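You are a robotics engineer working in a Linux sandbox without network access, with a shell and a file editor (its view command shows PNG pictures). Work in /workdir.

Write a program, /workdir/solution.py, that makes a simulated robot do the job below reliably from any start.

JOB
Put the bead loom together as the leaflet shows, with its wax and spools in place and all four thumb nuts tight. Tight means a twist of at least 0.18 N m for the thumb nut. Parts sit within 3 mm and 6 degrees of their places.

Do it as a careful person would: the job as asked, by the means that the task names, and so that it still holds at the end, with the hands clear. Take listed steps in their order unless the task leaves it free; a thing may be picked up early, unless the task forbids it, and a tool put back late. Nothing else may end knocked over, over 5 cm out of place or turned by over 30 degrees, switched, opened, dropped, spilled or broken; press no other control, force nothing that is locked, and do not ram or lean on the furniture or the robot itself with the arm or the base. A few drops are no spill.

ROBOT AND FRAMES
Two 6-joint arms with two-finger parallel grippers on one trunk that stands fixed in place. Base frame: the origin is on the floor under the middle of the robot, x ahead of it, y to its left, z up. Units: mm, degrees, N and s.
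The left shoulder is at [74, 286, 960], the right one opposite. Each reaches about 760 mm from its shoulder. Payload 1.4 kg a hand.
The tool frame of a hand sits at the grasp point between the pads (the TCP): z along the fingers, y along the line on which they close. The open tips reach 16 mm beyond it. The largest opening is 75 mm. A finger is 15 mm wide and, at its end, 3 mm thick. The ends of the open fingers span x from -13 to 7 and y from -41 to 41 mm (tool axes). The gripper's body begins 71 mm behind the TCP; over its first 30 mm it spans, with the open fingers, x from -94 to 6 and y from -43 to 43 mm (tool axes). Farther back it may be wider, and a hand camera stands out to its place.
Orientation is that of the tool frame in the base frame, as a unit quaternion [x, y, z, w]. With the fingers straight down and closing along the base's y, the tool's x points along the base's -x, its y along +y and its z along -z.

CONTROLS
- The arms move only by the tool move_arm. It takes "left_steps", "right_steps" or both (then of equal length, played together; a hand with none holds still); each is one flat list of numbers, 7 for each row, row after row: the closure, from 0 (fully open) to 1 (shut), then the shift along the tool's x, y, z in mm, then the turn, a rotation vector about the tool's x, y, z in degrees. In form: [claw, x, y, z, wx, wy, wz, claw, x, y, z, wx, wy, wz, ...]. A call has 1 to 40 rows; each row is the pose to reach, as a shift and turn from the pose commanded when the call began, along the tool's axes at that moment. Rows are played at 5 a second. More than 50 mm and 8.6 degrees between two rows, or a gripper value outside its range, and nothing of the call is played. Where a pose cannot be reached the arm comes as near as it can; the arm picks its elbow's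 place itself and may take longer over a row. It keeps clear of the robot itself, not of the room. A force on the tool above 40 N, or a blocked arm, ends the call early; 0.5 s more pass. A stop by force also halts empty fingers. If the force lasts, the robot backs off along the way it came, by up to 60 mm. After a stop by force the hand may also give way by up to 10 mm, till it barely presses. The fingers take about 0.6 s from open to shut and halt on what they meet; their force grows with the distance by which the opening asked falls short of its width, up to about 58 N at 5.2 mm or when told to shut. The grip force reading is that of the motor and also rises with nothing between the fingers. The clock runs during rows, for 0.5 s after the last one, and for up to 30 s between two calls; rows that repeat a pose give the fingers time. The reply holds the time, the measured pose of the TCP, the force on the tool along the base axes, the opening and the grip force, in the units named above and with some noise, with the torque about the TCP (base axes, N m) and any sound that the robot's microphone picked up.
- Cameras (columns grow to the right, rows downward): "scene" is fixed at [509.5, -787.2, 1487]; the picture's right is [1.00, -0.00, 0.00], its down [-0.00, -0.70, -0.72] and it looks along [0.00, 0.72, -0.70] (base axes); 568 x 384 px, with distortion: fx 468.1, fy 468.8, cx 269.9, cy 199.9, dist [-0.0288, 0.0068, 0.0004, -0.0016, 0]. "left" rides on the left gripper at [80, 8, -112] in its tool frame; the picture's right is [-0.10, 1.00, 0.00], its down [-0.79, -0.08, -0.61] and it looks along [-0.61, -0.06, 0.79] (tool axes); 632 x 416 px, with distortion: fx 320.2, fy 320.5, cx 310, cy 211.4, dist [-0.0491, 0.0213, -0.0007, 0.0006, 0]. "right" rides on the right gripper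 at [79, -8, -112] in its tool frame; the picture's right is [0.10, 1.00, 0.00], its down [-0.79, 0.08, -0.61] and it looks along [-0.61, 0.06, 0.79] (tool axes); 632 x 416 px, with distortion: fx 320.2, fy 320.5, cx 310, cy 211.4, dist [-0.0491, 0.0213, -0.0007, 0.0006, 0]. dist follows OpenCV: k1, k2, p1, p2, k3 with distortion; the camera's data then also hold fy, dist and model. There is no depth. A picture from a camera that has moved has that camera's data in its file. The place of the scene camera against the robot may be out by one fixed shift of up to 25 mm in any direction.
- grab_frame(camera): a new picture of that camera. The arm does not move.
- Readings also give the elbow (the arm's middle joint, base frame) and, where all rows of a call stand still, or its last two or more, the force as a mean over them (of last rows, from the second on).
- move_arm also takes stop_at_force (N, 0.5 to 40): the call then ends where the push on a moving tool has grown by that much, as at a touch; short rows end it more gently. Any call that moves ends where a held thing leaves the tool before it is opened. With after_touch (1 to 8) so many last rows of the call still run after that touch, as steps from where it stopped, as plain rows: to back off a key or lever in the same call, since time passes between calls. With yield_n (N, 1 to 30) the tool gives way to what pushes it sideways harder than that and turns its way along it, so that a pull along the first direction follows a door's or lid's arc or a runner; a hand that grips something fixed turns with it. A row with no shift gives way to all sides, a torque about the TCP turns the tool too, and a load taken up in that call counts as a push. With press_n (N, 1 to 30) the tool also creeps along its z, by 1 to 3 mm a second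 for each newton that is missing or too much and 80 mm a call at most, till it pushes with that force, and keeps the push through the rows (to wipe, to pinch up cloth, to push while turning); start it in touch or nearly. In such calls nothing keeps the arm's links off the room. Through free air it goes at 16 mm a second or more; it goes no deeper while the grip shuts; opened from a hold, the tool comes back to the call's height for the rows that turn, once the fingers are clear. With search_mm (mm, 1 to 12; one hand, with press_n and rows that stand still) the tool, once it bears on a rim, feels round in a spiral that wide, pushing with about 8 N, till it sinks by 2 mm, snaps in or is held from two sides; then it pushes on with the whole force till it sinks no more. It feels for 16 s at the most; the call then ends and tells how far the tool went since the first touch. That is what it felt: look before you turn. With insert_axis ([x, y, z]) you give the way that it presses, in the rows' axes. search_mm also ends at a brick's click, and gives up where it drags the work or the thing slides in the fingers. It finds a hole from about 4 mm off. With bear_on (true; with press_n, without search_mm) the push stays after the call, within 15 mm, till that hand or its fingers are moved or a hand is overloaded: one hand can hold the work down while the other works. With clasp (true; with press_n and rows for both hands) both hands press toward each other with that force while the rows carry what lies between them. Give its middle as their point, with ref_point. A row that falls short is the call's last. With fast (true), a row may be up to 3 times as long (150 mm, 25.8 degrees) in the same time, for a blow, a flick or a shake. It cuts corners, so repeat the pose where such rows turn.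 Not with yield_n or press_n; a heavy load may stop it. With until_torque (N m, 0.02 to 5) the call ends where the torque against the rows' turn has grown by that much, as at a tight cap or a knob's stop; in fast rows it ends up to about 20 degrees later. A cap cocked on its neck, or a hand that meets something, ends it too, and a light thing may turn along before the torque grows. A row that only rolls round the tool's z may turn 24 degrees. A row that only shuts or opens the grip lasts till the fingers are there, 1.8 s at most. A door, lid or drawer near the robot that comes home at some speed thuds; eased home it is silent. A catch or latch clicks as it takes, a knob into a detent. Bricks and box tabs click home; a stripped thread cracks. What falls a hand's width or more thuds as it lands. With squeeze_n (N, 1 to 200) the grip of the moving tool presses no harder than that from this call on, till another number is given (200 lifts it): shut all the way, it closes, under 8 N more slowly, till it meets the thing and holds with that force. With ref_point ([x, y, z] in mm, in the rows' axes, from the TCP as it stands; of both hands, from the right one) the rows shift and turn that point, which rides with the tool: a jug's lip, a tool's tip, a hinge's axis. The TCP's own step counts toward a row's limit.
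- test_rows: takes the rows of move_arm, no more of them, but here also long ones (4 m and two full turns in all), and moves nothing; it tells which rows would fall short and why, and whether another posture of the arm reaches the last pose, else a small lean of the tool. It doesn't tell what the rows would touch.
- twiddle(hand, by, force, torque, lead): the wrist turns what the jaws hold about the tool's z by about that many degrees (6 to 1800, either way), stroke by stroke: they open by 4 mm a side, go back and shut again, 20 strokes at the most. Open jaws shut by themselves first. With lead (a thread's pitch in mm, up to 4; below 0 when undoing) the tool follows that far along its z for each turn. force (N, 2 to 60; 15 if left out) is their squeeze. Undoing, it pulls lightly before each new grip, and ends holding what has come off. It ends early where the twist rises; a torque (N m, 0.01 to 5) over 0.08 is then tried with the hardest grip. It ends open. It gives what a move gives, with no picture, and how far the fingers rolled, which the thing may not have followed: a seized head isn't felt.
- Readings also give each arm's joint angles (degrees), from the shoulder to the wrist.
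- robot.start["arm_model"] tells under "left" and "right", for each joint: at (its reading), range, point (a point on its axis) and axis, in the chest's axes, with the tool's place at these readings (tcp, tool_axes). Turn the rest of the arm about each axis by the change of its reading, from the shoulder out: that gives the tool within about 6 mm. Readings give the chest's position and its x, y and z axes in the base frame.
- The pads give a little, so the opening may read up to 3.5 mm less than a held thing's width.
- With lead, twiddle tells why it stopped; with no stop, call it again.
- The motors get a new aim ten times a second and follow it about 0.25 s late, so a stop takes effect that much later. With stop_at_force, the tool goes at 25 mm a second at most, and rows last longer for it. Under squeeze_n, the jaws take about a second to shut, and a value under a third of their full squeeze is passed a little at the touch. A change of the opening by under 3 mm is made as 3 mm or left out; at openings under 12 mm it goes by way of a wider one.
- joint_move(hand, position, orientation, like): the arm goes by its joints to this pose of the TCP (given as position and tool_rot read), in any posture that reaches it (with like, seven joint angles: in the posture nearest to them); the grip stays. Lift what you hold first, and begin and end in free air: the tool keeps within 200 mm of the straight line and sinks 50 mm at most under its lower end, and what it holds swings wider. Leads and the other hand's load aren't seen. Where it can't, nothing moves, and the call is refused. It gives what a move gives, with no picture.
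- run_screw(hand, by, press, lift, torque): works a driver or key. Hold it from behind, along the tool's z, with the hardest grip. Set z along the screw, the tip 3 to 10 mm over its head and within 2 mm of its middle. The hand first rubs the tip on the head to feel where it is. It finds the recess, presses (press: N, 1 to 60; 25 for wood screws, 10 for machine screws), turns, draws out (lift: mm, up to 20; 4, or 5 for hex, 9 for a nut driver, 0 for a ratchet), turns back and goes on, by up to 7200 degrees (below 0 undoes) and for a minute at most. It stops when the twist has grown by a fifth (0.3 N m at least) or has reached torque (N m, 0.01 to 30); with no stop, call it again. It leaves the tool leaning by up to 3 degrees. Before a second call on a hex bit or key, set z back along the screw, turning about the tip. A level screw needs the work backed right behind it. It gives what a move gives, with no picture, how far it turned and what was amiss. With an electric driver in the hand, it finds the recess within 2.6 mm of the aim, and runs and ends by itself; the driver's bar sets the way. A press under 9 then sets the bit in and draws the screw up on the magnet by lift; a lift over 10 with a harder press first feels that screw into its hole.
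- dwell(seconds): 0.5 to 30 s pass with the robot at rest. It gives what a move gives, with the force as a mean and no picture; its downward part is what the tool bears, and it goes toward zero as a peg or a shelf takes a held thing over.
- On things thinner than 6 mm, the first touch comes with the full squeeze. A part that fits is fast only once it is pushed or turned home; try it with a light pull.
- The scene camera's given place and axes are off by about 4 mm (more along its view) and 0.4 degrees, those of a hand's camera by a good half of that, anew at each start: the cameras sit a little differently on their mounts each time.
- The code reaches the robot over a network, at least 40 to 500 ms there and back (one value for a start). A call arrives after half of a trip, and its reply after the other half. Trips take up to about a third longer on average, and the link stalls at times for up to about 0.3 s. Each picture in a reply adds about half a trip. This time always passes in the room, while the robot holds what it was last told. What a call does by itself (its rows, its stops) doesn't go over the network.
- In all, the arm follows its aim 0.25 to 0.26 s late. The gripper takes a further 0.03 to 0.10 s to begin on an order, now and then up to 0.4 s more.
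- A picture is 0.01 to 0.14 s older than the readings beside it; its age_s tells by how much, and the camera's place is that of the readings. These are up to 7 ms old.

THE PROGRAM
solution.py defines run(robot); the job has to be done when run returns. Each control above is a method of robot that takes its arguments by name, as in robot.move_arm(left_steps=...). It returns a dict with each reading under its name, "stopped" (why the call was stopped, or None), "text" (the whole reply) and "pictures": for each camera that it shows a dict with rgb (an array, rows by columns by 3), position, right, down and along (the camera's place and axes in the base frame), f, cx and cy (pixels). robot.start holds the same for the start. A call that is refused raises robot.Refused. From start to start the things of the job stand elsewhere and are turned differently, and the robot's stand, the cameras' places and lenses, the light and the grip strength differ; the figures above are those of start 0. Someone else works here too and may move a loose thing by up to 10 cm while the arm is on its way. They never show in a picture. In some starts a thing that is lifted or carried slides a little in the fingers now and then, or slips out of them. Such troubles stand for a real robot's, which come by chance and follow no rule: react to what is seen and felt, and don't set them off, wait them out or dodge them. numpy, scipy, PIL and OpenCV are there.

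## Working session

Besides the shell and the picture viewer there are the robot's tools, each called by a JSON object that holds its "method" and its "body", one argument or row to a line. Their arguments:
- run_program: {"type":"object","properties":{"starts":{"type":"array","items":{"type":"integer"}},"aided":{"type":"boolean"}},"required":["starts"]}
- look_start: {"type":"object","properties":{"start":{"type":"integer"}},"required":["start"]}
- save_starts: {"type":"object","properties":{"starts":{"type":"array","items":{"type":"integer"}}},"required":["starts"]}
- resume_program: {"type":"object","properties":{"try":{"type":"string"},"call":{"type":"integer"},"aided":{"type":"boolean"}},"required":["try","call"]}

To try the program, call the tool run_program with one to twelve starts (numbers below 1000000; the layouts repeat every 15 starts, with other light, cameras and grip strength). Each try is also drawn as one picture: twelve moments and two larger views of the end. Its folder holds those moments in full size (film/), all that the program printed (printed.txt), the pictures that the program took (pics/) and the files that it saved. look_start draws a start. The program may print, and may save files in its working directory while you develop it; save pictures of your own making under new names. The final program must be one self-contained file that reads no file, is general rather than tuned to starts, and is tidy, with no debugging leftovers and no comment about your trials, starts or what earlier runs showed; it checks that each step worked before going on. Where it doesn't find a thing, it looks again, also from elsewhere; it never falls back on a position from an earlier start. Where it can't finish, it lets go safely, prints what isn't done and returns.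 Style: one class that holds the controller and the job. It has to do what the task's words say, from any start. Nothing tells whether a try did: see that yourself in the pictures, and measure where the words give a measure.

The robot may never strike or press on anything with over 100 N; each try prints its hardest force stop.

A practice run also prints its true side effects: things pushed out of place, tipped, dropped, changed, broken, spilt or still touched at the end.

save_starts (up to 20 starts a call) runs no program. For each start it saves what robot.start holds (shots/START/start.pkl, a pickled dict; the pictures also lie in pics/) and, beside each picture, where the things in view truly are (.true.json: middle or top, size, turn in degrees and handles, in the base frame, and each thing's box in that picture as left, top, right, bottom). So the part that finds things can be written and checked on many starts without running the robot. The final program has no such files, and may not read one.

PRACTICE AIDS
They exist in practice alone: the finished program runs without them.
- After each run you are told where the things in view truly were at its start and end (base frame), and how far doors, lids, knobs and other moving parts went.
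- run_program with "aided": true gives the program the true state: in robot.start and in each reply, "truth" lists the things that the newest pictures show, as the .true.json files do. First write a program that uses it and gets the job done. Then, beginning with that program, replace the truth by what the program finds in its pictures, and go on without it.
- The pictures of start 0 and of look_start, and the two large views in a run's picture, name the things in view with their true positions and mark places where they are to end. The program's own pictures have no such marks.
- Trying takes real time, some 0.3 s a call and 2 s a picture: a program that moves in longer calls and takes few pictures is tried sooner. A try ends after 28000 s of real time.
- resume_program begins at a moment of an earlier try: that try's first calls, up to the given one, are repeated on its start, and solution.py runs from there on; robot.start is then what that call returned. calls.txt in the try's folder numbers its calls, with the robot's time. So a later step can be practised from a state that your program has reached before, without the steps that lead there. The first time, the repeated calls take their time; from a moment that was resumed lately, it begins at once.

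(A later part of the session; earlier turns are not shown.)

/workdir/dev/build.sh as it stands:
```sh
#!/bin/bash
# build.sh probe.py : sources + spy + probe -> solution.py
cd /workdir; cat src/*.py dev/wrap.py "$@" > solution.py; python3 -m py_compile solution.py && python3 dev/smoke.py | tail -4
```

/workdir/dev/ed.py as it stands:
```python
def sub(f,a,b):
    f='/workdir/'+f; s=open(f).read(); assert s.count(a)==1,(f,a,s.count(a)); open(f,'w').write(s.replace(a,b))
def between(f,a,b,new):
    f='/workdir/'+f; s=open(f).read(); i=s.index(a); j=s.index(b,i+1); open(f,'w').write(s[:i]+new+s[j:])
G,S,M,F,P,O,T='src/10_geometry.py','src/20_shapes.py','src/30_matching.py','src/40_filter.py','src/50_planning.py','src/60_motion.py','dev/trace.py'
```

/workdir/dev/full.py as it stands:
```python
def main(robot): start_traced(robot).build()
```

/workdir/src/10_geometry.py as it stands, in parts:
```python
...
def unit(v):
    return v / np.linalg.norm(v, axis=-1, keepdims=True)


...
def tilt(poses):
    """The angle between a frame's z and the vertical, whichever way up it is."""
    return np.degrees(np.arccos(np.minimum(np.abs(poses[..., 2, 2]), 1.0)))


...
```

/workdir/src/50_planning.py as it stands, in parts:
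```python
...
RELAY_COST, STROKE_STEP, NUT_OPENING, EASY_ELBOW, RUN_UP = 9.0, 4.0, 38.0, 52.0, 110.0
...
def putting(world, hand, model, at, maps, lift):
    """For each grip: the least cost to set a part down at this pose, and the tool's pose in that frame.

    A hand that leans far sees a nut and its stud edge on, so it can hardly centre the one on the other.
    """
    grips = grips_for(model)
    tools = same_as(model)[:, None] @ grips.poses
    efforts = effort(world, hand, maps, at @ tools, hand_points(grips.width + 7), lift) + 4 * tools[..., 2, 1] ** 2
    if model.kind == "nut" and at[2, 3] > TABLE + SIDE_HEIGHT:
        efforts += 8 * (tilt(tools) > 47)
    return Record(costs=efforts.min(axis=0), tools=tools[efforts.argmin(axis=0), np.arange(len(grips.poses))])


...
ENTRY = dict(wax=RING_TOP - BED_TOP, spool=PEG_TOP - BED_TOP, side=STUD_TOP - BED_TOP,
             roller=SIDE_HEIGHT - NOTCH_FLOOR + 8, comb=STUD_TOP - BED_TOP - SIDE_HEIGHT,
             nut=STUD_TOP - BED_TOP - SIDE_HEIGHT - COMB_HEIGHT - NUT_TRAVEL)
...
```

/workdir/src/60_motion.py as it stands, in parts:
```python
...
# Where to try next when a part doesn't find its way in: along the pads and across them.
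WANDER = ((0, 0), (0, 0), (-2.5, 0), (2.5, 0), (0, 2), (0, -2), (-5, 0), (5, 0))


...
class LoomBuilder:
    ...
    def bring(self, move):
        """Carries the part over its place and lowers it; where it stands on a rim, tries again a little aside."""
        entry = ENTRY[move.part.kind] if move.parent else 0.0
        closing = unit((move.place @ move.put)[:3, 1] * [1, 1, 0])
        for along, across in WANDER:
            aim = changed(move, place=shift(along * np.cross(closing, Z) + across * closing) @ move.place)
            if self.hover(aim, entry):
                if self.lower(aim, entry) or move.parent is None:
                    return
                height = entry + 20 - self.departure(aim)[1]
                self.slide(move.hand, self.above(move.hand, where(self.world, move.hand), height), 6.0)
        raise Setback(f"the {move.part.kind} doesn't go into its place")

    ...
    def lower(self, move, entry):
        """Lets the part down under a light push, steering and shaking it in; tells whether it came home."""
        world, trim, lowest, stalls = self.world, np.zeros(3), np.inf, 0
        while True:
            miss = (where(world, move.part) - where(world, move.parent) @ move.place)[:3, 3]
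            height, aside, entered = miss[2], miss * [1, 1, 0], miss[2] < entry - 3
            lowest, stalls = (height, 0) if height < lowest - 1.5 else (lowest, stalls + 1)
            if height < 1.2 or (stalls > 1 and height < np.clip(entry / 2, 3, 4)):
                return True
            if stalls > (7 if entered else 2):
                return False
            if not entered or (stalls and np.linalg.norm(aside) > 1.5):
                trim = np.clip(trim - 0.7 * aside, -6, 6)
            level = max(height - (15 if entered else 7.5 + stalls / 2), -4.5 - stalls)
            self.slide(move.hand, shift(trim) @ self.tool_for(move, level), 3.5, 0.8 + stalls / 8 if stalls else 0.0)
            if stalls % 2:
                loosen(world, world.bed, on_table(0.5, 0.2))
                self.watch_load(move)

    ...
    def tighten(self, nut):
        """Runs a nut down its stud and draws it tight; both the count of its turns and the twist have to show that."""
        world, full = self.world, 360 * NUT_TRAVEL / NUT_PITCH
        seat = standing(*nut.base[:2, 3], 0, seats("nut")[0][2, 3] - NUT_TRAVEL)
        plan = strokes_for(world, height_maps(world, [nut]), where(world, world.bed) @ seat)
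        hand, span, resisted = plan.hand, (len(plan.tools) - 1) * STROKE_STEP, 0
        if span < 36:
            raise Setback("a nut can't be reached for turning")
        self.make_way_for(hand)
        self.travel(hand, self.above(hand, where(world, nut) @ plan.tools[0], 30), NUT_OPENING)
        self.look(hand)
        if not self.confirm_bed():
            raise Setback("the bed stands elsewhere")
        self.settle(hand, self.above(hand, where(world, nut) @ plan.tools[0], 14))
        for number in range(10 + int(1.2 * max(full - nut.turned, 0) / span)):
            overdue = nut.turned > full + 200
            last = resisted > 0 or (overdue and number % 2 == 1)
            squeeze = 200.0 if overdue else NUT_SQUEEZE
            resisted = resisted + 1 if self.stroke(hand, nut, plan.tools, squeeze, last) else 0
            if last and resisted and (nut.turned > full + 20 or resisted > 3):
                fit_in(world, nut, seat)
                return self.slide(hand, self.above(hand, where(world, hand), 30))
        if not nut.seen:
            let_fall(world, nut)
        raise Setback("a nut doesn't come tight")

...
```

```bash
cd /workdir/dev && python3 - <<'E'
from ed import *
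sub(P,'efforts += 8 * (tilt(tools) > 47)','efforts += 8 * (tilt(tools) > 35)')
sub(O,'''WANDER = ((0, 0), (0, 0), (-2.5, 0), (2.5, 0), (0, 2), (0, -2), (-5, 0), (5, 0))
''','''WANDER = np.array([[0, 0], [0, 0], [2.2, 0], [-2.2, 0], [0, 2], [0, -2], [4.4, 0], [-4.4, 0]])
# By how much a held part looks farther from the hand's camera than it is.
DEPTH_BIAS = dict(wax=0.6, spool=1.2, side=1.0, roller=0.0, comb=0.0, nut=0.8)
''')
sub(O,'''        entry = ENTRY[move.part.kind] if move.parent else 0.0
        closing = unit((move.place @ move.put)[:3, 1] * [1, 1, 0])
        for along, across in WANDER:
''','''        kind, closing = move.part.kind, unit((move.place @ move.put)[:3, 1] * [1, 1, 0])
        entry = ENTRY[kind] if move.parent else 0.0
        for along, across in WANDER * (0.7 if kind == "nut" else 1.0) + [DEPTH_BIAS[kind], 0]:
''')
sub(O,'''            if height < 1.2 or (stalls > 1''','''            if move.parent and move.part.kind == "nut" and entered and np.linalg.norm(aside) > 3:
                return False
            if height < 1.2 or (stalls > 1''')
sub(O,'''        hand, span, resisted = plan.hand, (len(plan.tools) - 1) * STROKE_STEP, 0
''','''        hand, span, resisted, stops = plan.hand, (len(plan.tools) - 1) * STROKE_STEP, 0, 0
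''')
sub(O,'''            if last and resisted and (nut.turned > full + 20 or resisted > 3):
''','''            stops += resisted and nut.turned > full + 20
            if last and (stops > 3 or resisted > 3 or (stops and resisted)):
''')
E
cd ..; python3 dev/lint.py; grep -h " seat " runs/055*/trace.txt | grep -v TAKE | awk '{split($6,a,"/"); print $4, a[1]}' | sort -k1,1 -k2,2n | awk '{if(c[$1]++<5) printf "%s %s; ", $1,$2}'; echo; grep -h -B2 "NOTE looked again side" runs/055*/trace.txt | cut -c1-150
```

```text
unused top ['run']
unused local build_shapes {'points'}
unused __init__
no docstring ['other_hand', 'unit', 'pose', 'shift', 'turn', 'inverse', 'standing', 'heading', 'wrap', 'box_corners', 'box_edges', 'unmasked', 'in_sight', 'own_colour', 'loosen', 'cells', 'part_points', 'free_seats', 'run', '__init__', 'grip', 'held', 'park', 'make_way_for', 'glance', 'departure', 'build']
long 0 of 2329
comb 0.58; comb 0.60; comb 0.60; comb 0.61; comb 0.62; nut 0.15; nut 0.49; nut 0.55; nut 0.56; nut 0.58; roller 0.55; roller 0.56; roller 0.57; roller 0.57; roller 0.57; side 0.71; side 0.71; side 0.72; side 0.72; side 0.73; spool 0.68; spool 0.69; spool 0.70; spool 0.70; spool 0.71; wax 0.62; wax 0.62; wax 0.62; wax 0.65; wax 0.65; 
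[208 398s]     load 0.72/415  in hand [-0.2  0.1  2.   0.   0.2  0. ] rel [1.5 0.4 2. ] a0.4 bed 0.60 ([500.0, 56.0, 782.0], -48.0, 0)
[211 402s]   seat side True 0.72/161 [2.9 1.3 3.1] a2.2
[215 409s]   NOTE looked again side 4 0.72
--
[174 342s]       down shake 0.0 [1.6 0.5 0.8] a0.1 F [-0.4, 0.9, 1.0] ([444.0, 22.0, 781.0], -51.0, 0)
[177 346s]   seat side True 0.72/151 [5.8 1.8 4.2] a2.7
[181 354s]   NOTE looked again side 4 0.76
--
[164 278s]       down shake 0.0 [ 1.   1.1 -1.5] a0.4 F [0.3, 0.2, 0.3] ([480.0, 2.0, 781.0], -48.0, 0)
[167 281s]   seat side True 0.81/257 [ 6.1 -0.2  0.4] a1.8
[171 287s]   NOTE looked again side 4 0.75
```

```bash
cd /workdir/dev && python3 - <<'E'
from ed import *
sub(O,'''            if move.parent and move.part.kind == "nut" and entered and np.linalg.norm(aside) > 3:
                return False
            if height < 1.2 or (stalls > 1 and height < np.clip(entry / 2, 3, 4)):
                return True
            if stalls > (7 if entered else 2):
                return False
''','''            off_stud = move.parent and move.part.kind == "nut" and entered and np.linalg.norm(aside) > 3
            if not off_stud and (height < 1.2 or (stalls > 1 and height < np.clip(entry / 2, 3, 4))):
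                return True
            if off_stud or stalls > (7 if entered else 2):
                return False
''')
E
cd ..; dev/build.sh dev/trace.py dev/full.py
```

```text
real time 4 cpu 6
smoke ok
```

{"method": "run_program", "body": {
  "starts": [89,91,92,93,94,95,96,97,98,99,117,118],
  "aided": true
}}

```text
start 89: the program ran to its end; ended at 1481 s after 889 calls; force stops 0; side effects: none; picture: runs/056_start89/film.png
truly, at the start (base frame, mm): loom bed middle [455.0, 70.0, 784.0], turned -81.0 degrees; thread wax middle [551.0, -235.0, 750.0], turned 178.0 degrees; warp spool middle [357.0, -370.0, 760.0], turned -14.0 degrees; loom side middle [667.0, 314.0, 763.0], turned -95.0 degrees; warp roller middle [465.0, 362.0, 763.0], turned -92.0 degrees; comb bar middle [485.0, -183.0, 749.0], turned -93.0 degrees; warp spool middle [359.0, -283.0, 760.0], turned 103.0 degrees; loom side middle [645.0, -144.0, 763.0], turned -99.0 degrees; warp roller middle [464.0, 302.0, 763.0], turned -92.0 degrees; comb bar middle [550.0, -355.0, 749.0], turned 88.0 degrees; thumb nut middle [649.0, 30.0, 748.0], turned 119.0 degrees; thumb nut middle [310.0, 95.0, 748.0], turned -70.0 degrees; thumb nut middle [321.0, -184.0, 748.0], turned -107.0 degrees; thumb nut middle [307.0, -75.0, 748.0], turned -114.0 degrees; roller rest middle [464.0, 333.0, 753.0], turned -92.0 degrees
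truly, at the end (base frame, mm): loom bed middle [455.0, 70.0, 784.0], turned -81.0 degrees; thread wax middle [455.0, 70.0, 768.0], turned -155.0 degrees; warp spool middle [462.0, 22.0, 778.0], turned 13.0 degrees; loom side middle [406.0, 62.0, 781.0], turned 99.0 degrees; warp roller middle [474.0, -46.0, 789.0], turned -81.0 degrees; comb bar middle [468.0, -8.0, 813.0], turned -81.0 degrees; warp spool middle [447.0, 118.0, 778.0], turned 84.0 degrees; loom side middle [505.0, 78.0, 781.0], turned -81.0 degrees; warp roller middle [435.0, 186.0, 789.0], turned -81.0 degrees; comb bar middle [443.0, 150.0, 813.0], turned 99.0 degrees; thumb nut middle [517.0, -1.0, 824.0], turned 79.0 degrees; thumb nut middle [491.0, 157.0, 824.0], turned 88.0 degrees; thumb nut middle [418.0, -17.0, 824.0], turned 37.0 degrees; thumb nut middle [392.0, 141.0, 824.0], turned -116.0 degrees; roller rest middle [464.0, 331.0, 753.0], turned -92.0 degrees
[182] move_arm stopped in row 3 (right hand): the held thing left the tool; the commanded pose is now the measured one ['stopped in row 3 (right hand)
Setback: the nut has slid too far in the fingers.
The loom is assembled.
real time 2049 cpu 224

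start 91: the program ran to its end; ended at 1451 s after 780 calls; force stops 0; side effects: none; picture: runs/056_start91/film.png
truly, at the start (base frame, mm): loom bed middle [460.0, 240.0, 784.0], turned -90.0 degrees; thread wax middle [546.0, 45.0, 750.0], turned -18.0 degrees; warp spool middle [334.0, 98.0, 760.0], turned -72.0 degrees; loom side middle [652.0, 281.0, 763.0], turned 102.0 degrees; warp roller middle [379.0, 563.0, 763.0], turned -78.0 degrees; comb bar middle [425.0, -4.0, 749.0], turned 158.0 degrees; warp spool middle [397.0, -113.0, 760.0], turned -139.0 degrees; loom side middle [620.0, -57.0, 763.0], turned 91.0 degrees; warp roller middle [391.0, 504.0, 763.0], turned -78.0 degrees; comb bar middle [468.0, -208.0, 749.0], turned 103.0 degrees; thumb nut middle [313.0, 378.0, 748.0], turned 86.0 degrees; thumb nut middle [300.0, 285.0, 748.0], turned -147.0 degrees; thumb nut middle [317.0, 232.0, 748.0], turned -59.0 degrees; thumb nut middle [308.0, -18.0, 748.0], turned -84.0 degrees
truly, at the end (base frame, mm): loom bed middle [461.0, 240.0, 784.0], turned -90.0 degrees; warp spool middle [461.0, 289.0, 778.0], turned 163.0 degrees; loom side middle [412.0, 240.0, 781.0], turned 90.0 degrees; comb bar middle [463.0, 320.0, 813.0], turned -91.0 degrees; loom side middle [511.0, 239.0, 781.0], turned 89.0 degrees; warp roller middle [462.0, 357.0, 789.0], turned -91.0 degrees; comb bar middle [461.0, 160.0, 813.0], turned 90.0 degrees; thumb nut middle [510.0, 160.0, 824.0], turned 135.0 degrees; thumb nut middle [512.0, 320.0, 824.0], turned -124.0 degrees; thumb nut middle [412.0, 320.0, 824.0], turned -56.0 degrees; roller rest middle [385.0, 531.0, 753.0], turned -78.0 degrees
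[259 533s]   LOWER FAILED
Setback: the comb stands elsewhere.
[326 656s]   LOWER FAILED
The loom is assembled.
real time 1973 cpu 154

start 92: the program ran to its end; ended at 1353 s after 800 calls; force stops 0; side effects: none; picture: runs/056_start92/film.png
truly, at the start (base frame, mm): loom bed middle [453.0, -17.0, 784.0], turned -41.0 degrees; thread wax middle [652.0, -390.0, 750.0], turned 45.0 degrees; warp spool middle [653.0, -100.0, 760.0], turned -63.0 degrees; loom side middle [560.0, 146.0, 763.0], turned 139.0 degrees; warp roller middle [266.0, 207.0, 763.0], turned -39.0 degrees; comb bar middle [706.0, -283.0, 749.0], turned -24.0 degrees; warp spool middle [571.0, -333.0, 760.0], turned 131.0 degrees; loom side middle [620.0, 7.0, 763.0], turned -44.0 degrees; warp roller middle [313.0, 170.0, 763.0], turned -39.0 degrees; comb bar middle [675.0, -223.0, 749.0], turned -45.0 degrees; thumb nut middle [515.0, -228.0, 748.0], turned 165.0 degrees; thumb nut middle [563.0, -256.0, 748.0], turned -68.0 degrees; thumb nut middle [471.0, 145.0, 748.0], turned 71.0 degrees; thumb nut middle [634.0, -342.0, 748.0], turned 143.0 degrees; roller rest middle [289.0, 189.0, 753.0], turned -39.0 degrees
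truly, at the end (base frame, mm): loom bed middle [452.0, -18.0, 784.0], turned -42.0 degrees; thread wax middle [452.0, -18.0, 768.0], turned 87.0 degrees; warp spool middle [488.0, -51.0, 778.0], turned -69.0 degrees; loom side middle [486.0, 19.0, 781.0], turned 137.0 degrees; warp roller middle [365.0, 61.0, 789.0], turned -42.0 degrees; comb bar middle [510.0, -72.0, 813.0], turned -42.0 degrees; warp spool middle [416.0, 15.0, 778.0], turned 176.0 degrees; loom side middle [418.0, -56.0, 781.0], turned -42.0 degrees; warp roller middle [541.0, -97.0, 789.0], turned -42.0 degrees; comb bar middle [394.0, 36.0, 813.0], turned -42.0 degrees; thumb nut middle [359.0, -1.0, 824.0], turned -2.0 degrees; thumb nut middle [477.0, -109.0, 824.0], turned 76.0 degrees; thumb nut middle [427.0, 73.0, 824.0], turned -165.0 degrees; thumb nut middle [545.0, -35.0, 824.0], turned 139.0 degrees; sealed bead pot middle [389.0, 615.0, 779.0], turned -45.0 degrees; sealed bead pot middle [460.0, 559.0, 779.0], turned -45.0 degrees
[103] move_arm stopped in row 6 (left hand): the held thing left the tool; the commanded pose is now the measured one ['stopped in row 6 (left hand): 
The loom is assembled.
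real time 1947 cpu 161

start 93: the program ran to its end; ended at 1495 s after 807 calls; force stops 0; side effects: none; picture: runs/056_start93/film.png
truly, at the start (base frame, mm): loom bed middle [462.0, 23.0, 784.0], turned 132.0 degrees; thread wax middle [494.0, -273.0, 750.0], turned -11.0 degrees; warp spool middle [313.0, -128.0, 760.0], turned 122.0 degrees; loom side middle [444.0, 217.0, 763.0], turned 144.0 degrees; warp roller middle [207.0, 233.0, 763.0], turned -57.0 degrees; comb bar middle [593.0, -210.0, 749.0], turned -35.0 degrees; warp spool middle [720.0, -208.0, 760.0], turned 71.0 degrees; loom side middle [660.0, -16.0, 763.0], turned -44.0 degrees; warp roller middle [240.0, 183.0, 763.0], turned -57.0 degrees; comb bar middle [650.0, -416.0, 749.0], turned -120.0 degrees; thumb nut middle [293.0, 16.0, 748.0], turned 124.0 degrees; thumb nut middle [287.0, -76.0, 748.0], turned 44.0 degrees; thumb nut middle [337.0, -21.0, 748.0], turned 59.0 degrees; thumb nut middle [373.0, -59.0, 748.0], turned 96.0 degrees; roller rest middle [223.0, 209.0, 753.0], turned -57.0 degrees
truly, at the end (base frame, mm): loom bed middle [462.0, 25.0, 784.0], turned 132.0 degrees; thread wax middle [461.0, 25.0, 768.0], turned 26.0 degrees; warp spool middle [429.0, 62.0, 778.0], turned 146.0 degrees; loom side middle [425.0, -9.0, 781.0], turned 132.0 degrees; warp roller middle [541.0, -63.0, 789.0], turned -48.0 degrees; comb bar middle [409.0, 85.0, 813.0], turned -48.0 degrees; warp spool middle [495.0, -11.0, 778.0], turned 71.0 degrees; loom side middle [499.0, 59.0, 781.0], turned -47.0 degrees; comb bar middle [515.0, -35.0, 813.0], turned -48.0 degrees; thumb nut middle [445.0, 118.0, 824.0], turned 75.0 degrees; thumb nut middle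 [479.0, -68.0, 824.0], turned -151.0 degrees; thumb nut middle [553.0, -1.0, 824.0], turned 47.0 degrees; sealed bead pot middle [354.0, 651.0, 779.0], turned -45.0 degrees; sealed bead pot middle [424.0, 594.0, 779.0], turned -45.0 degrees; roller rest middle [224.0, 208.0, 753.0], turned -57.0 degrees; sealed bead pot middle [170.0, 820.0, 779.0], turned -45.0 degrees
[158 299s]   NOTE looked again side 4 0.74
[629 1181s]   LOWER FAILED
[641 1201s]   LOWER FAILED
[652 1219s]   LOWER FAILED
The loom is assembled.
real time 2178 cpu 165

start 94: the program ran to its end; ended at 1222 s after 753 calls; force stops 0; side effects: none; picture: runs/056_start94/film.png
truly, at the start (base frame, mm): loom bed middle [404.0, -9.0, 784.0], turned 128.0 degrees; thread wax middle [570.0, -300.0, 750.0], turned 127.0 degrees; warp spool middle [615.0, -386.0, 760.0], turned -62.0 degrees; loom side middle [410.0, 271.0, 763.0], turned 125.0 degrees; warp roller middle [242.0, 235.0, 763.0], turned -37.0 degrees; comb bar middle [614.0, -227.0, 749.0], turned -153.0 degrees; warp spool middle [520.0, -247.0, 760.0], turned -127.0 degrees; loom side middle [664.0, -8.0, 763.0], turned -48.0 degrees; warp roller middle [290.0, 199.0, 763.0], turned -37.0 degrees; comb bar middle [657.0, -134.0, 749.0], turned 49.0 degrees; thumb nut middle [406.0, -214.0, 748.0], turned -85.0 degrees; thumb nut middle [292.0, -82.0, 748.0], turned -37.0 degrees; thumb nut middle [508.0, 108.0, 748.0], turned 175.0 degrees; thumb nut middle [679.0, -303.0, 748.0], turned -132.0 degrees; roller rest middle [265.0, 217.0, 753.0], turned -37.0 degrees
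truly, at the end (base frame, mm): loom bed middle [405.0, -9.0, 784.0], turned 128.0 degrees; thread wax middle [405.0, -9.0, 768.0], turned 172.0 degrees; warp spool middle [375.0, 29.0, 778.0], turned -5.0 degrees; loom side middle [366.0, -40.0, 781.0], turned 128.0 degrees; warp roller middle [332.0, 82.0, 789.0], turned -52.0 degrees; comb bar middle [455.0, -72.0, 813.0], turned -52.0 degrees; warp spool middle [435.0, -48.0, 778.0], turned 84.0 degrees; loom side middle [445.0, 22.0, 781.0], turned -52.0 degrees; warp roller middle [478.0, -103.0, 789.0], turned -52.0 degrees; comb bar middle [356.0, 55.0, 813.0], turned 128.0 degrees; thumb nut middle [316.0, 23.0, 824.0], turned 75.0 degrees; thumb nut middle [415.0, -102.0, 824.0], turned -50.0 degrees; thumb nut middle [395.0, 85.0, 824.0], turned 139.0 degrees; thumb nut middle [494.0, -41.0, 824.0], turned -134.0 degrees; sealed bead pot middle [353.0, 651.0, 779.0], turned -45.0 degrees; sealed bead pot middle [424.0, 594.0, 779.0], turned -45.0 degrees
[383] move_arm stopped in row 7 (left hand): the held thing left the tool; the commanded pose is now the measured one ['stopped in row 7 (left hand): 
[631 1027s]   LOWER FAILED
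The loom is assembled.
real time 1911 cpu 135

start 95: the program ran to its end; ended at 1259 s after 709 calls; force stops 0; side effects: none; picture: runs/056_start95/film.png
truly, at the start (base frame, mm): loom bed middle [470.0, -133.0, 784.0], turned -102.0 degrees; thread wax middle [609.0, -461.0, 750.0], turned -80.0 degrees; warp spool middle [348.0, -485.0, 760.0], turned 162.0 degrees; loom side middle [617.0, -28.0, 763.0], turned -87.0 degrees; warp roller middle [469.0, 175.0, 763.0], turned -87.0 degrees; comb bar middle [401.0, -360.0, 749.0], turned 109.0 degrees; warp spool middle [534.0, -549.0, 760.0], turned 95.0 degrees; loom side middle [655.0, -377.0, 763.0], turned 16.0 degrees; warp roller middle [472.0, 115.0, 763.0], turned -87.0 degrees; comb bar middle [425.0, -574.0, 749.0], turned -85.0 degrees; thumb nut middle [299.0, -40.0, 748.0], turned 18.0 degrees; thumb nut middle [308.0, -311.0, 748.0], turned -92.0 degrees; thumb nut middle [328.0, -423.0, 748.0], turned 82.0 degrees; thumb nut middle [316.0, -134.0, 748.0], turned 73.0 degrees; roller rest middle [470.0, 146.0, 753.0], turned -87.0 degrees
truly, at the end (base frame, mm): loom bed middle [470.0, -132.0, 784.0], turned -102.0 degrees; thread wax middle [470.0, -133.0, 768.0], turned -39.0 degrees; warp spool middle [459.0, -180.0, 778.0], turned -145.0 degrees; loom side middle [520.0, -143.0, 781.0], turned -102.0 degrees; warp roller middle [497.0, -17.0, 789.0], turned -102.0 degrees; comb bar middle [453.0, -209.0, 813.0], turned 78.0 degrees; warp spool middle [481.0, -84.0, 778.0], turned 150.0 degrees; loom side middle [422.0, -121.0, 781.0], turned 78.0 degrees; warp roller middle [446.0, -248.0, 789.0], turned -102.0 degrees; comb bar middle [489.0, -53.0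, 813.0], turned -102.0 degrees; thumb nut middle [536.0, -65.0, 824.0], turned -64.0 degrees; thumb nut middle [404.0, -200.0, 824.0], turned 30.0 degrees; thumb nut middle [502.0, -221.0, 824.0], turned -107.0 degrees; thumb nut middle [439.0, -43.0, 824.0], turned 64.0 degrees; roller rest middle [470.0, 143.0, 753.0], turned -87.0 degrees
The loom is assembled.
real time 1752 cpu 119

start 96: the program ran to its end; ended at 1202 s after 645 calls; force stops 0; side effects: none; picture: runs/056_start96/film.png
truly, at the start (base frame, mm): loom bed middle [465.0, 147.0, 784.0], turned 90.0 degrees; thread wax middle [299.0, 181.0, 750.0], turned -136.0 degrees; warp spool middle [443.0, -202.0, 760.0], turned -39.0 degrees; loom side middle [633.0, 282.0, 763.0], turned -104.0 degrees; warp roller middle [477.0, 470.0, 763.0], turned -89.0 degrees; comb bar middle [450.0, -86.0, 749.0], turned -47.0 degrees; warp spool middle [336.0, -8.0, 760.0], turned -2.0 degrees; loom side middle [631.0, -14.0, 763.0], turned -94.0 degrees; warp roller middle [478.0, 410.0, 763.0], turned -89.0 degrees; comb bar middle [545.0, -173.0, 749.0], turned -16.0 degrees; thumb nut middle [264.0, -12.0, 748.0], turned 54.0 degrees; thumb nut middle [305.0, -77.0, 748.0], turned 151.0 degrees; thumb nut middle [299.0, 275.0, 748.0], turned 69.0 degrees; thumb nut middle [412.0, -276.0, 748.0], turned -105.0 degrees; roller rest middle [478.0, 441.0, 753.0], turned -89.0 degrees
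truly, at the end (base frame, mm): loom bed middle [465.0, 147.0, 784.0], turned 90.0 degrees; thread wax middle [465.0, 147.0, 768.0], turned -9.0 degrees; warp spool middle [465.0, 98.0, 778.0], turned 2.0 degrees; loom side middle [416.0, 147.0, 781.0], turned -90.0 degrees; warp roller middle [466.0, 29.0, 789.0], turned -90.0 degrees; comb bar middle [466.0, 227.0, 813.0], turned -90.0 degrees; warp spool middle [466.0, 196.0, 778.0], turned -142.0 degrees; loom side middle [515.0, 147.0, 781.0], turned -90.0 degrees; warp roller middle [466.0, 265.0, 789.0], turned -90.0 degrees; comb bar middle [464.0, 67.0, 813.0], turned -90.0 degrees; thumb nut middle [264.0, -12.0, 748.0], turned 54.0 degrees; thumb nut middle [345.0, -131.0, 748.0], turned 149.0 degrees; thumb nut middle [515.0, 67.0, 824.0], turned -148.0 degrees; thumb nut middle [439.0, 125.0, 766.0], turned 139.0 degrees; roller rest middle [477.0, 438.0, 753.0], turned -89.0 degrees
[217 384s]   NOTE looked again side 2 0.74
Setback: the nut stands elsewhere.
[474 816s]   LOWER FAILED
[484 830s]   LOWER FAILED
[495 847s]   LOWER FAILED
[505 861s]   LOWER FAILED
[515 875s]   LOWER FAILED
[525 889s]   LOWER FAILED
[546 917s]   NOTE looked again nut 6 0.16
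Setback: the nut doesn't sit in its place.
Setback: a nut can't be reached.
Setback: a nut can't be reached.
Setback: a nut can't be reached.
Setback: a nut can't be reached.
Setback: a nut can't be reached.
Setback: a nut can't be reached.
Setback: a nut can't be reached.
Setback: a nut can't be reached.
Setback: a nut can't be reached.
Setback: a nut can't be reached.
Setback: a nut can't be reached.
Giving up: a nut can't be reached.
Not done: 3 x nut not in place; 3 x nut not tight.
real time 1550 cpu 304

start 97: the program ran to its end; ended at 1330 s after 813 calls; force stops 0; side effects: none; picture: runs/056_start97/film.png
truly, at the start (base frame, mm): loom bed middle [454.0, 33.0, 784.0], turned 100.0 degrees; thread wax middle [411.0, -185.0, 750.0], turned 174.0 degrees; warp spool middle [314.0, -256.0, 760.0], turned -179.0 degrees; loom side middle [642.0, 334.0, 763.0], turned -90.0 degrees; warp roller middle [387.0, 318.0, 763.0], turned -95.0 degrees; comb bar middle [564.0, -342.0, 749.0], turned -87.0 degrees; warp spool middle [317.0, -130.0, 760.0], turned 138.0 degrees; loom side middle [598.0, -15.0, 763.0], turned 84.0 degrees; warp roller middle [382.0, 258.0, 763.0], turned -95.0 degrees; comb bar middle [612.0, -242.0, 749.0], turned 50.0 degrees; thumb nut middle [320.0, 88.0, 748.0], turned 180.0 degrees; thumb nut middle [540.0, 326.0, 748.0], turned -146.0 degrees; thumb nut middle [390.0, -248.0, 748.0], turned -107.0 degrees; thumb nut middle [661.0, -105.0, 748.0], turned 55.0 degrees; roller rest middle [385.0, 288.0, 753.0], turned -95.0 degrees
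truly, at the end (base frame, mm): loom bed middle [455.0, 34.0, 784.0], turned 100.0 degrees; thread wax middle [455.0, 34.0, 768.0], turned -158.0 degrees; warp spool middle [464.0, -15.0, 778.0], turned -89.0 degrees; loom side middle [406.0, 26.0, 781.0], turned 100.0 degrees; warp roller middle [477.0, -81.0, 789.0], turned -80.0 degrees; comb bar middle [468.0, -45.0, 813.0], turned -80.0 degrees; warp spool middle [446.0, 82.0, 778.0], turned -30.0 degrees; loom side middle [504.0, 43.0, 781.0], turned 100.0 degrees; warp roller middle [435.0, 150.0, 789.0], turned -80.0 degrees; comb bar middle [441.0, 113.0, 813.0], turned 100.0 degrees; thumb nut middle [490.0, 121.0, 824.0], turned -21.0 degrees; thumb nut middle [391.0, 104.0, 824.0], turned -25.0 degrees; thumb nut middle [419.0, -54.0, 824.0], turned 86.0 degrees; thumb nut middle [518.0, -37.0, 824.0], turned 107.0 degrees; roller rest middle [385.0, 288.0, 753.0], turned -95.0 degrees
Setback: the comb stands elsewhere.
[796] move_arm stopped in row 7 (left hand): the held thing left the tool; the commanded pose is now the measured one ['stopped in row 7 (left hand): 
The loom is assembled.
real time 1948 cpu 163

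start 98: the program ran to its end; ended at 1711 s after 855 calls; force stops 0; side effects: none; picture: runs/056_start98/film.png
truly, at the start (base frame, mm): loom bed middle [460.0, 140.0, 784.0], turned -90.0 degrees; thread wax middle [377.0, -82.0, 750.0], turned -137.0 degrees; warp spool middle [301.0, -130.0, 760.0], turned 90.0 degrees; loom side middle [653.0, 302.0, 763.0], turned -98.0 degrees; warp roller middle [424.0, 475.0, 763.0], turned -87.0 degrees; comb bar middle [501.0, -77.0, 749.0], turned 90.0 degrees; warp spool middle [403.0, -272.0, 760.0], turned -92.0 degrees; loom side middle [648.0, -28.0, 763.0], turned -77.0 degrees; warp roller middle [427.0, 415.0, 763.0], turned -87.0 degrees; comb bar middle [500.0, -163.0, 749.0], turned -109.0 degrees; thumb nut middle [537.0, 344.0, 748.0], turned 90.0 degrees; thumb nut middle [353.0, 169.0, 748.0], turned -51.0 degrees; thumb nut middle [313.0, -2.0, 748.0], turned -114.0 degrees; thumb nut middle [350.0, 53.0, 748.0], turned -33.0 degrees; roller rest middle [426.0, 445.0, 753.0], turned -87.0 degrees
truly, at the end (base frame, mm): loom bed middle [461.0, 140.0, 784.0], turned -90.0 degrees; thread wax middle [461.0, 141.0, 768.0], turned -131.0 degrees; warp spool middle [461.0, 189.0, 778.0], turned -53.0 degrees; loom side middle [512.0, 140.0, 781.0], turned 90.0 degrees; warp roller middle [461.0, 22.0, 789.0], turned -90.0 degrees; comb bar middle [460.0, 220.0, 813.0], turned 90.0 degrees; loom side middle [411.0, 139.0, 781.0], turned -90.0 degrees; warp roller middle [462.0, 257.0, 789.0], turned -90.0 degrees; comb bar middle [461.0, 61.0, 813.0], turned -90.0 degrees; thumb nut middle [511.0, 220.0, 824.0], turned -138.0 degrees; thumb nut middle [411.0, 220.0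, 824.0], turned 104.0 degrees; thumb nut middle [411.0, 60.0, 824.0], turned -148.0 degrees; roller rest middle [426.0, 443.0, 753.0], turned -87.0 degrees
Setback: the spool stands elsewhere.
[352] move_arm stopped in row 5 (left hand): the held thing left the tool; the commanded pose is now the measured one ['stopped in row 5 (left hand): 
Setback: the arm was stopped.
[734] move_arm stopped in row 5 (left hand): the held thing left the tool; the commanded pose is now the measured one ['stopped in row 5 (left hand): 
Setback: the arm was stopped.
The loom is assembled.
real time 2218 cpu 202

start 99: the program ran to its end; ended at 1148 s after 696 calls; force stops 0; side effects: none; picture: runs/056_start99/film.png
truly, at the start (base frame, mm): loom bed middle [397.0, 186.0, 784.0], turned -93.0 degrees; thread wax middle [264.0, -126.0, 750.0], turned 19.0 degrees; warp spool middle [283.0, 192.0, 760.0], turned -179.0 degrees; loom side middle [576.0, 355.0, 763.0], turned -79.0 degrees; warp roller middle [341.0, 501.0, 763.0], turned -72.0 degrees; comb bar middle [514.0, -153.0, 749.0], turned -12.0 degrees; warp spool middle [439.0, -8.0, 760.0], turned 177.0 degrees; loom side middle [589.0, -3.0, 763.0], turned -79.0 degrees; warp roller middle [360.0, 444.0, 763.0], turned -72.0 degrees; comb bar middle [444.0, -254.0, 749.0], turned -92.0 degrees; thumb nut middle [575.0, 173.0, 748.0], turned -129.0 degrees; thumb nut middle [275.0, 124.0, 748.0], turned -49.0 degrees; thumb nut middle [330.0, -91.0, 748.0], turned -174.0 degrees; thumb nut middle [316.0, -25.0, 748.0], turned -126.0 degrees; roller rest middle [350.0, 473.0, 753.0], turned -72.0 degrees; leaflet middle [759.0, 278.0, 873.0], turned -87.0 degrees
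truly, at the end (base frame, mm): loom bed middle [398.0, 186.0, 784.0], turned -93.0 degrees; warp spool middle [395.0, 137.0, 778.0], turned -55.0 degrees; loom side middle [348.0, 189.0, 781.0], turned 87.0 degrees; warp roller middle [392.0, 69.0, 789.0], turned -93.0 degrees; warp spool middle [401.0, 235.0, 778.0], turned 25.0 degrees; loom side middle [449.0, 184.0, 781.0], turned -93.0 degrees; comb bar middle [394.0, 107.0, 813.0], turned -93.0 degrees; thumb nut middle [444.0, 104.0, 824.0], turned 83.0 degrees; thumb nut middle [344.0, 108.0, 824.0], turned 3.0 degrees; roller rest middle [350.0, 471.0, 753.0], turned -72.0 degrees
The loom is assembled.
real time 1651 cpu 140

start 117: the program ran to its end; ended at 1285 s after 723 calls; force stops 0; side effects: none; picture: runs/056_start117/film.png
truly, at the start (base frame, mm): loom bed middle [452.0, 73.0, 784.0], turned -91.0 degrees; thread wax middle [318.0, 72.0, 750.0], turned -132.0 degrees; warp spool middle [377.0, -181.0, 760.0], turned 79.0 degrees; loom side middle [632.0, 291.0, 763.0], turned 83.0 degrees; warp roller middle [479.0, 357.0, 763.0], turned -92.0 degrees; comb bar middle [409.0, -380.0, 749.0], turned 98.0 degrees; warp spool middle [308.0, -261.0, 760.0], turned -69.0 degrees; loom side middle [597.0, -27.0, 763.0], turned -101.0 degrees; warp roller middle [477.0, 297.0, 763.0], turned -92.0 degrees; comb bar middle [498.0, -235.0, 749.0], turned -128.0 degrees; thumb nut middle [295.0, -145.0, 748.0], turned 24.0 degrees; thumb nut middle [573.0, 161.0, 748.0], turned -103.0 degrees; thumb nut middle [335.0, 143.0, 748.0], turned -112.0 degrees; thumb nut middle [380.0, -267.0, 748.0], turned -118.0 degrees; roller rest middle [478.0, 328.0, 753.0],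 turned -92.0 degrees
truly, at the end (base frame, mm): loom bed middle [451.0, 73.0, 784.0], turned -91.0 degrees; thread wax middle [452.0, 72.0, 768.0], turned 43.0 degrees; warp spool middle [452.0, 122.0, 778.0], turned 120.0 degrees; loom side middle [502.0, 72.0, 781.0], turned -91.0 degrees; loom side middle [401.0, 73.0, 781.0], turned -91.0 degrees; warp roller middle [454.0, 190.0, 789.0], turned -91.0 degrees; comb bar middle [453.0, 153.0, 813.0], turned -91.0 degrees; thumb nut middle [503.0, 152.0, 824.0], turned -140.0 degrees; thumb nut middle [403.0, 153.0, 824.0], turned 44.0 degrees; roller rest middle [477.0, 326.0, 753.0], turned -92.0 degrees
Setback: the spool stands elsewhere.
The loom is assembled.
real time 1820 cpu 136

start 118: the program ran to its end; ended at 1349 s after 799 calls; force stops 0; side effects: none; picture: runs/056_start118/film.png
truly, at the start (base frame, mm): loom bed middle [360.0, -210.0, 784.0], turned -90.0 degrees; thread wax middle [258.0, -475.0, 750.0], turned 11.0 degrees; warp spool middle [385.0, -558.0, 760.0], turned -30.0 degrees; loom side middle [537.0, -26.0, 763.0], turned 91.0 degrees; warp roller middle [298.0, 121.0, 763.0], turned -100.0 degrees; comb bar middle [397.0, -447.0, 749.0], turned 64.0 degrees; warp spool middle [255.0, -571.0, 760.0], turned 71.0 degrees; loom side middle [520.0, -321.0, 763.0], turned -94.0 degrees; warp roller middle [287.0, 62.0, 763.0], turned -100.0 degrees; comb bar middle [485.0, -563.0, 749.0], turned 177.0 degrees; thumb nut middle [241.0, -224.0, 748.0], turned -4.0 degrees; thumb nut middle [209.0, -410.0, 748.0], turned 148.0 degrees; thumb nut middle [217.0, -278.0, 748.0], turned 119.0 degrees; thumb nut middle [241.0, -148.0, 748.0], turned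 -104.0 degrees; roller rest middle [293.0, 93.0, 753.0], turned -100.0 degrees
truly, at the end (base frame, mm): loom bed middle [361.0, -210.0, 784.0], turned -90.0 degrees; thread wax middle [361.0, -210.0, 768.0], turned 42.0 degrees; warp spool middle [360.0, -161.0, 778.0], turned -130.0 degrees; loom side middle [311.0, -210.0, 781.0], turned 90.0 degrees; warp roller middle [360.0, -92.0, 789.0], turned -90.0 degrees; comb bar middle [361.0, -290.0, 813.0], turned 91.0 degrees; warp spool middle [361.0, -260.0, 778.0], turned 150.0 degrees; loom side middle [411.0, -210.0, 781.0], turned 90.0 degrees; warp roller middle [361.0, -329.0, 789.0], turned -90.0 degrees; comb bar middle [359.0, -130.0, 813.0], turned -90.0 degrees; thumb nut middle [411.0, -290.0, 824.0], turned -147.0 degrees; thumb nut middle [410.0, -130.0, 824.0], turned -93.0 degrees; thumb nut middle [311.0, -290.0, 824.0], turned 153.0 degrees; thumb nut middle [310.0, -130.0, 824.0], turned 179.0 degrees; roller rest middle [292.0, 89.0, 753.0], turned -100.0 degrees
Setback: the spool stands elsewhere.
[192 363s]   LOWER FAILED
The loom is assembled.
real time 2006 cpu 153
```

```bash
cd /workdir; grep -E "^\[(4[4-9][0-9]|5[0-4][0-9]) " runs/056_start96/trace.txt | grep -v "stroke" | sed -E 's/ +/ /g' | cut -c1-165 | awk '/shake 0.0/{n++; if(n>8) next} {print}' | head -70; python3 dev/bias.py 056 | grep -v "^spool 0"
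```

```text
[444 763s] reached in 2 bed63 res81 nut75 err [-0.3 0.4 -1.1] elbow 57
[449 769s] tightened 2220.0 ([515.0, 67.0, 824.0], -148.0, 0) PAST SEAT 29.0 bed [([465.0, 147.0, 784.0], 90.0, 0)]
[449 769s] CHECKPOINT nut
[449 769s] TAKE nut left cost 1.3 lean 0 grip [-3. 0. 22.] askew at [308. -81. 740.] -> seat [-80. 50.] true ([305.0, -77.0, 748.0], 151.0, 0)
[454 782s] CHECKPOINT nut
[454 782s] TAKE nut right cost 1.5 lean 20 grip [-6. 0. 23.] askew at [ 417. -280. 740.] -> seat [ 80. -50.] true ([412.0, -276.0, 748.0], -105.0, 0)
[461 796s] reached in 2 bed66 nut71 err [ 1.7 -0.3 -0.1] elbow 122
[464 799s] load 0.75/107 in hand [-1.9 -0.4 0.7 0.1 1.7 -0. ] rel [344.4 -4.8 -38.8] a2.1 bed 0.74 ([410.0, -276.0, 790.0], -105.0, 1)
[464 799s] taken, width 25.4 ([410.0, -276.0, 790.0], -105.0, 1)
[466 804s] load 0.74/109 in hand [-2.1 -0.4 1. 0. 1.8 -0. ] rel [ 1.9 2.5 35.9] a0.3 bed 0.63 ([419.0, 66.0, 865.0], -63.0, 2)
[468 807s] load 0.73/109 in hand [-2.4 -0.5 1.2 0. 1.8 -0. ] rel [ 1.9 -0.1 17.4] a0.3 bed 0.60 ([417.0, 66.0, 846.0], -63.0, 1)
[469 809s] down shake 0.0 [-0.4 0.8 12.1] a0.2 F [-2.5, -3.2, 0.1] ([418.0, 68.0, 841.0], -63.0, 1)
[470 810s] down shake 0.0 [-1.3 1.5 8.2] a0.2 F [2.0, 0.5, 0.3] ([419.0, 69.0, 837.0], -63.0, 1)
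[471 811s] down shake 0.0 [-1. 1.6 8. ] a0.3 F [3.3, 2.4, 4.1] ([419.0, 69.0, 837.0], -63.0, 2)
[472 813s] down shake 0.925 [-1.2 1. 7.6] a0.9 F [-1.2, -2.3, 0.7] ([419.0, 69.0, 837.0], -63.0, 2)
[473 813s] load 0.74/108 in hand [-2.7 -0.5 1.4 -0. 1.9 -0. ] rel [-0.5 2.2 8.1] a0.8 bed 0.60 ([419.0, 69.0, 837.0], -63.0, 2)
[474 816s] down shake 1.05 [-0.7 1.8 8.3] a1.7 F [1.4, 1.2, 3.2] ([419.0, 69.0, 837.0], -63.0, 3)
[474 816s] LOWER FAILED
[476 818s] load 0.76/109 in hand [-2.8 -0.5 1.5 -0.1 1.9 0. ] rel [ 0.8 0.5 19.4] a1.2 bed 0.60 ([418.0, 68.0, 848.0], -64.0, 3)
[478 821s] load 0.72/110 in hand [-2.9 -0.5 1.6 -0.1 1.9 0. ] rel [ 0.4 -1.8 17.6] a0.3 bed 0.61 ([415.0, 68.0, 846.0], -63.0, 1)
[479 823s] down shake 0.0 [-1.9 0.9 13. ] a0.2 F [-2.2, -1.6, -0.2] ([418.0, 70.0, 842.0], -63.0, 2)
[480 824s] down shake 0.0 [-0.6 1.1 9. ] a0.3 F [0.2, 0.7, 0.1] ([418.0, 70.0, 838.0], -63.0, 2)
[481 825s] down shake 0.0 [-0.4 0.6 8.2] a0.3 F [2.1, 3.3, 2.9] ([417.0, 69.0, 837.0], -63.0, 2)
[482 827s] down shake 0.925 [-0.2 0.5 8.3] a0.8 F [0.9, 0.7, 3.4] ([417.0, 69.0, 837.0], -63.0, 2)
[483 827s] load 0.72/107 in hand [-3.1 -0.5 1.6 -0.1 2. 0. ] rel [-0.7 -0.1 8.3] a0.7 bed 0.60 ([417.0, 69.0, 837.0], -63.0, 2)
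[484 830s] down shake 1.05 [-0.8 0.9 8.4] a1.1 F [2.5, 2.8, 4.2] ([419.0, 69.0, 837.0], -63.0, 2)
[484 830s] LOWER FAILED
[486 832s] load 0.74/109 in hand [-3.1 -0.5 1.7 -0.2 2. 0. ] rel [ 1.7 -0.4 19.8] a0.6 bed 0.61 ([418.0, 68.0, 848.0], -63.0, 2)
[488 837s] settled in 2 F [-1.0, -1.6, -2.4]
[489 837s] load 0.72/109 in hand [-3.2 -0.5 1.7 -0.2 2. 0. ] rel [ 1.4 -1.3 16.1] a0.3 bed 0.61 ([417.0, 68.0, 844.0], -63.0, 1)
[490 840s] down shake 0.0 [ 0.1 0.2 10. ] a0.3 F [-3.0, -3.1, -0.2] ([419.0, 69.0, 839.0], -63.0, 1)
[491 840s] down shake 0.0 [-2.3 1.6 8. ] a0.2 F [-0.3, -0.9, 1.5] ([421.0, 71.0, 837.0], -63.0, 2)
[493 844s] down shake 0.925 [-1.9 1.3 8.5] a1.1 F [3.9, 3.7, 3.4] ([421.0, 71.0, 837.0], -63.0, 2)
[494 844s] load 0.73/108 in hand [-3.4 -0.5 1.8 -0.3 2.2 0. ] rel [-1.6 2.1 8.5] a0.9 bed 0.60 ([421.0, 71.0, 837.0], -63.0, 2)
[495 847s] down shake 1.05 [-1.3 2. 8.6] a1.7 F [-1.6, -0.6, 1.1] ([420.0, 71.0, 837.0], -63.0, 3)
[495 847s] LOWER FAILED
[497 848s] load 0.76/108 in hand [-3.3 -0.6 1.9 -0.3 2.3 0. ] rel [-2.1 2.9 21.9] a1.1 bed 0.61 ([419.0, 70.0, 850.0], -63.0, 3)
[499 851s] load 0.73/108 in hand [-3.4 -0.6 1.9 -0.3 2.3 0. ] rel [-0.2 0.9 19. ] a0.2 bed 0.60 ([417.0, 68.0, 847.0], -63.0, 2)
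[503 858s] down shake 0.925 [-0.9 0.4 8.4] a0.7 F [0.7, 1.7, 2.5] ([418.0, 69.0, 837.0], -63.0, 2)
[504 858s] load 0.75/107 in hand [-3.5 -0.6 1.9 -0.3 2.6 0. ] rel [-0.8 1.2 8.5] a0.3 bed 0.59 ([418.0, 69.0, 837.0], -63.0, 2)
[505 861s] down shake 1.05 [-0.9 1.2 8.6] a0.7 F [0.3, 0.1, 4.0] ([418.0, 69.0, 837.0], -63.0, 2)
[505 861s] LOWER FAILED
[507 862s] load 0.74/108 in hand [-3.6 -0.5 1.9 -0.4 2.7 0. ] rel [ 1.9 -0.1 19.7] a0.3 bed 0.61 ([417.0, 68.0, 848.0], -63.0, 1)
[509 865s] load 0.72/107 in hand [-3.6 -0.5 2. -0.4 2.7 0. ] rel [ 0.7 0.3 18.2] a0.1 bed 0.61 ([417.0, 69.0, 846.0], -63.0, 1)
[513 872s] down shake 0.925 [-0.3 0.5 8.5] a0.7 F [-0.7, -0.5, 2.4] ([418.0, 70.0, 837.0], -63.0, 2)
[514 872s] load 0.76/108 in hand [-3.9 -0.5 2. -0.4 3. 0. ] rel [0. 0.7 8.7] a0.3 bed 0.59 ([418.0, 70.0, 837.0], -63.0, 2)
[515 875s] down shake 1.05 [-0.7 1.2 8.6] a0.9 F [0.2, 0.0, 2.7] ([418.0, 71.0, 837.0], -63.0, 2)
[515 875s] LOWER FAILED
[517 876s] load 0.75/107 in hand [-3.8 -0.5 2.1 -0.4 2.9 0. ] rel [-2. -1.5 19.7] a0.4 bed 0.62 ([417.0, 70.0, 848.0], -63.0, 2)
[519 879s] load 0.75/107 in hand [-3.9 -0.5 2.1 -0.4 2.9 0. ] rel [-1. -1.5 16.6] a0.1 bed 0.60 ([417.0, 69.0, 845.0], -63.0, 2)
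[523 886s] down shake 0.925 [-1. 0.3 8.3] a0.6 F [0.0, -0.6, 1.5] ([419.0, 69.0, 837.0], -63.0, 2)
[524 886s] load 0.75/107 in hand [-4. -0.5 2.2 -0.4 3.1 0. ] rel [-1.3 -0.3 8.8] a0.4 bed 0.59 ([419.0, 69.0, 837.0], -63.0, 2)
[525 889s] down shake 1.05 [-0.8 0.6 8.6] a0.7 F [-1.4, -1.4, 0.2] ([419.0, 69.0, 837.0], -63.0, 2)
[525 889s] LOWER FAILED
[527 890s] load 0.72/107 in hand [-4. -0.6 2.2 -0.5 3. 0. ] rel [ 1.6 0.1 23.2] a0.4 bed 0.62 ([420.0, 70.0, 851.0], -63.0, 2)
[529 893s] load 0.78/107 in hand [-4. -0.6 2.2 -0.5 3.1 0. ] rel [-0.7 1.5 20.3] a0.1 bed 0.61 ([421.0, 72.0, 848.0], -63.0, 1)
[533 900s] down shake 0.925 [-1.7 0.7 2.2] a0.8 F [0.3, -0.8, 0.2] ([422.0, 73.0, 830.0], -63.0, 2)
[534 900s] load 0.78/102 in hand [-4.1 -0.6 2.2 -0.5 3.2 0. ] rel [-2. 1.4 2.4] a0.7 bed 0.59 ([422.0, 73.0, 830.0], -63.0, 2)
[536 904s] down shake 0.925 [-2.3 1.7 1.4] a1.3 F [-1.6, -1.0, 0.1] ([422.0, 73.0, 830.0], -63.0, 3)
[537 904s] load 0.78/103 in hand [-4.1 -0.6 2.3 -0.5 3.3 0. ] rel [-2.1 1.5 2. ] a1.2 bed 0.59 ([422.0, 73.0, 830.0], -63.0, 3)
[540 907s] seat nut False 0.17/139 [-4.6 4.7 1.4] a1.2
[546 917s] NOTE looked again nut 6 0.16
[546 917s] released bed68 res79 nut73 ([439.0, 125.0, 766.0], 139.0, 0) bed [([465.0, 147.0, 784.0], 90.0, 0)]
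[546 917s] CHECKPOINT nut
[546 917s] SEARCH nut [([264.0, -12.0, 748.0], 54.0, 0), ([345.0, -131.0, 748.0], 149.0, 0), ([515.0, 67.0, 824.0], -148.0, 0), ([439.0, 125.0, 766.0], 139.0, 0)]
wax 12 mean [-0.96 -0.15  0.23] sd [0.62 0.42 0.45]
spool 24 mean [-1.2   0.02  0.68] sd [0.82 0.41 0.84]
side 24 mean [-0.55  0.04 -0.12] sd [2.34 0.6  1.85]
comb 24 mean [-0.22 -0.04 -0.42] sd [0.81 0.46 0.54]
nut 46 mean [-0.74 -0.13  1.2 ] sd [1.02 0.85 1.21]
roller 24 mean [ 0.12 -0.02  0.04] sd [0.98 0.52 0.58]
spool 56_start117 59 right 10 [-1.7 -0.2  1.9 67.3]  0.9  0.1 -0.2  0.2 -1.   0.  
spool 56_start117 83 left 32 [-0.9 -0.7  0.1 27.2]  2.   0.1  3.6  0.  -1.4  0.  
spool 56_start118 63 right 0 [-2.1 -0.3  1.4 56.9]  0.7  0.   0.2  0.  -1.3  0.  
spool 56_start118 85 right 0 [-0.8 -0.2  0.9 57.5]  1.4  0.2  0.9  0.3 -2.   0.  
side 56_start118 177 right 14 [ 9.8 -0.3 -8.1 56. ] -13.3  -1.  -14.1   0.9   1.9   0.1 FAIL
comb 056_start91 253 left 8 [ 0.5  0.1 -1.3 48. ]  0.5  0.1  0.6  0.6 -0.   0.1 FAIL
nut 056_start91 320 left 0 [ 1.4  0.5 -0.7 54.7]  0.8 -0.1  1.9 -0.6  1.4 -0.  FAIL
nut 056_start93 623 right 32 [ 0.8  1.3 -0.5 25.4] -2.2 -0.1  0.7 -0.1  1.2  0.  FAILFAILFAIL
nut 056_start94 623 right 32 [-0.2 -0.7  0.1 24.2] -1.7 -0.2  0.7  0.   0.8  0.  FAIL
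nut 056_start96 468 right 20 [ 1.3 -0.8 -1.4 36.7] -2.4 -0.5  1.2  0.   1.8 -0.  FAILFAILFAILFAILFAILFAIL
```

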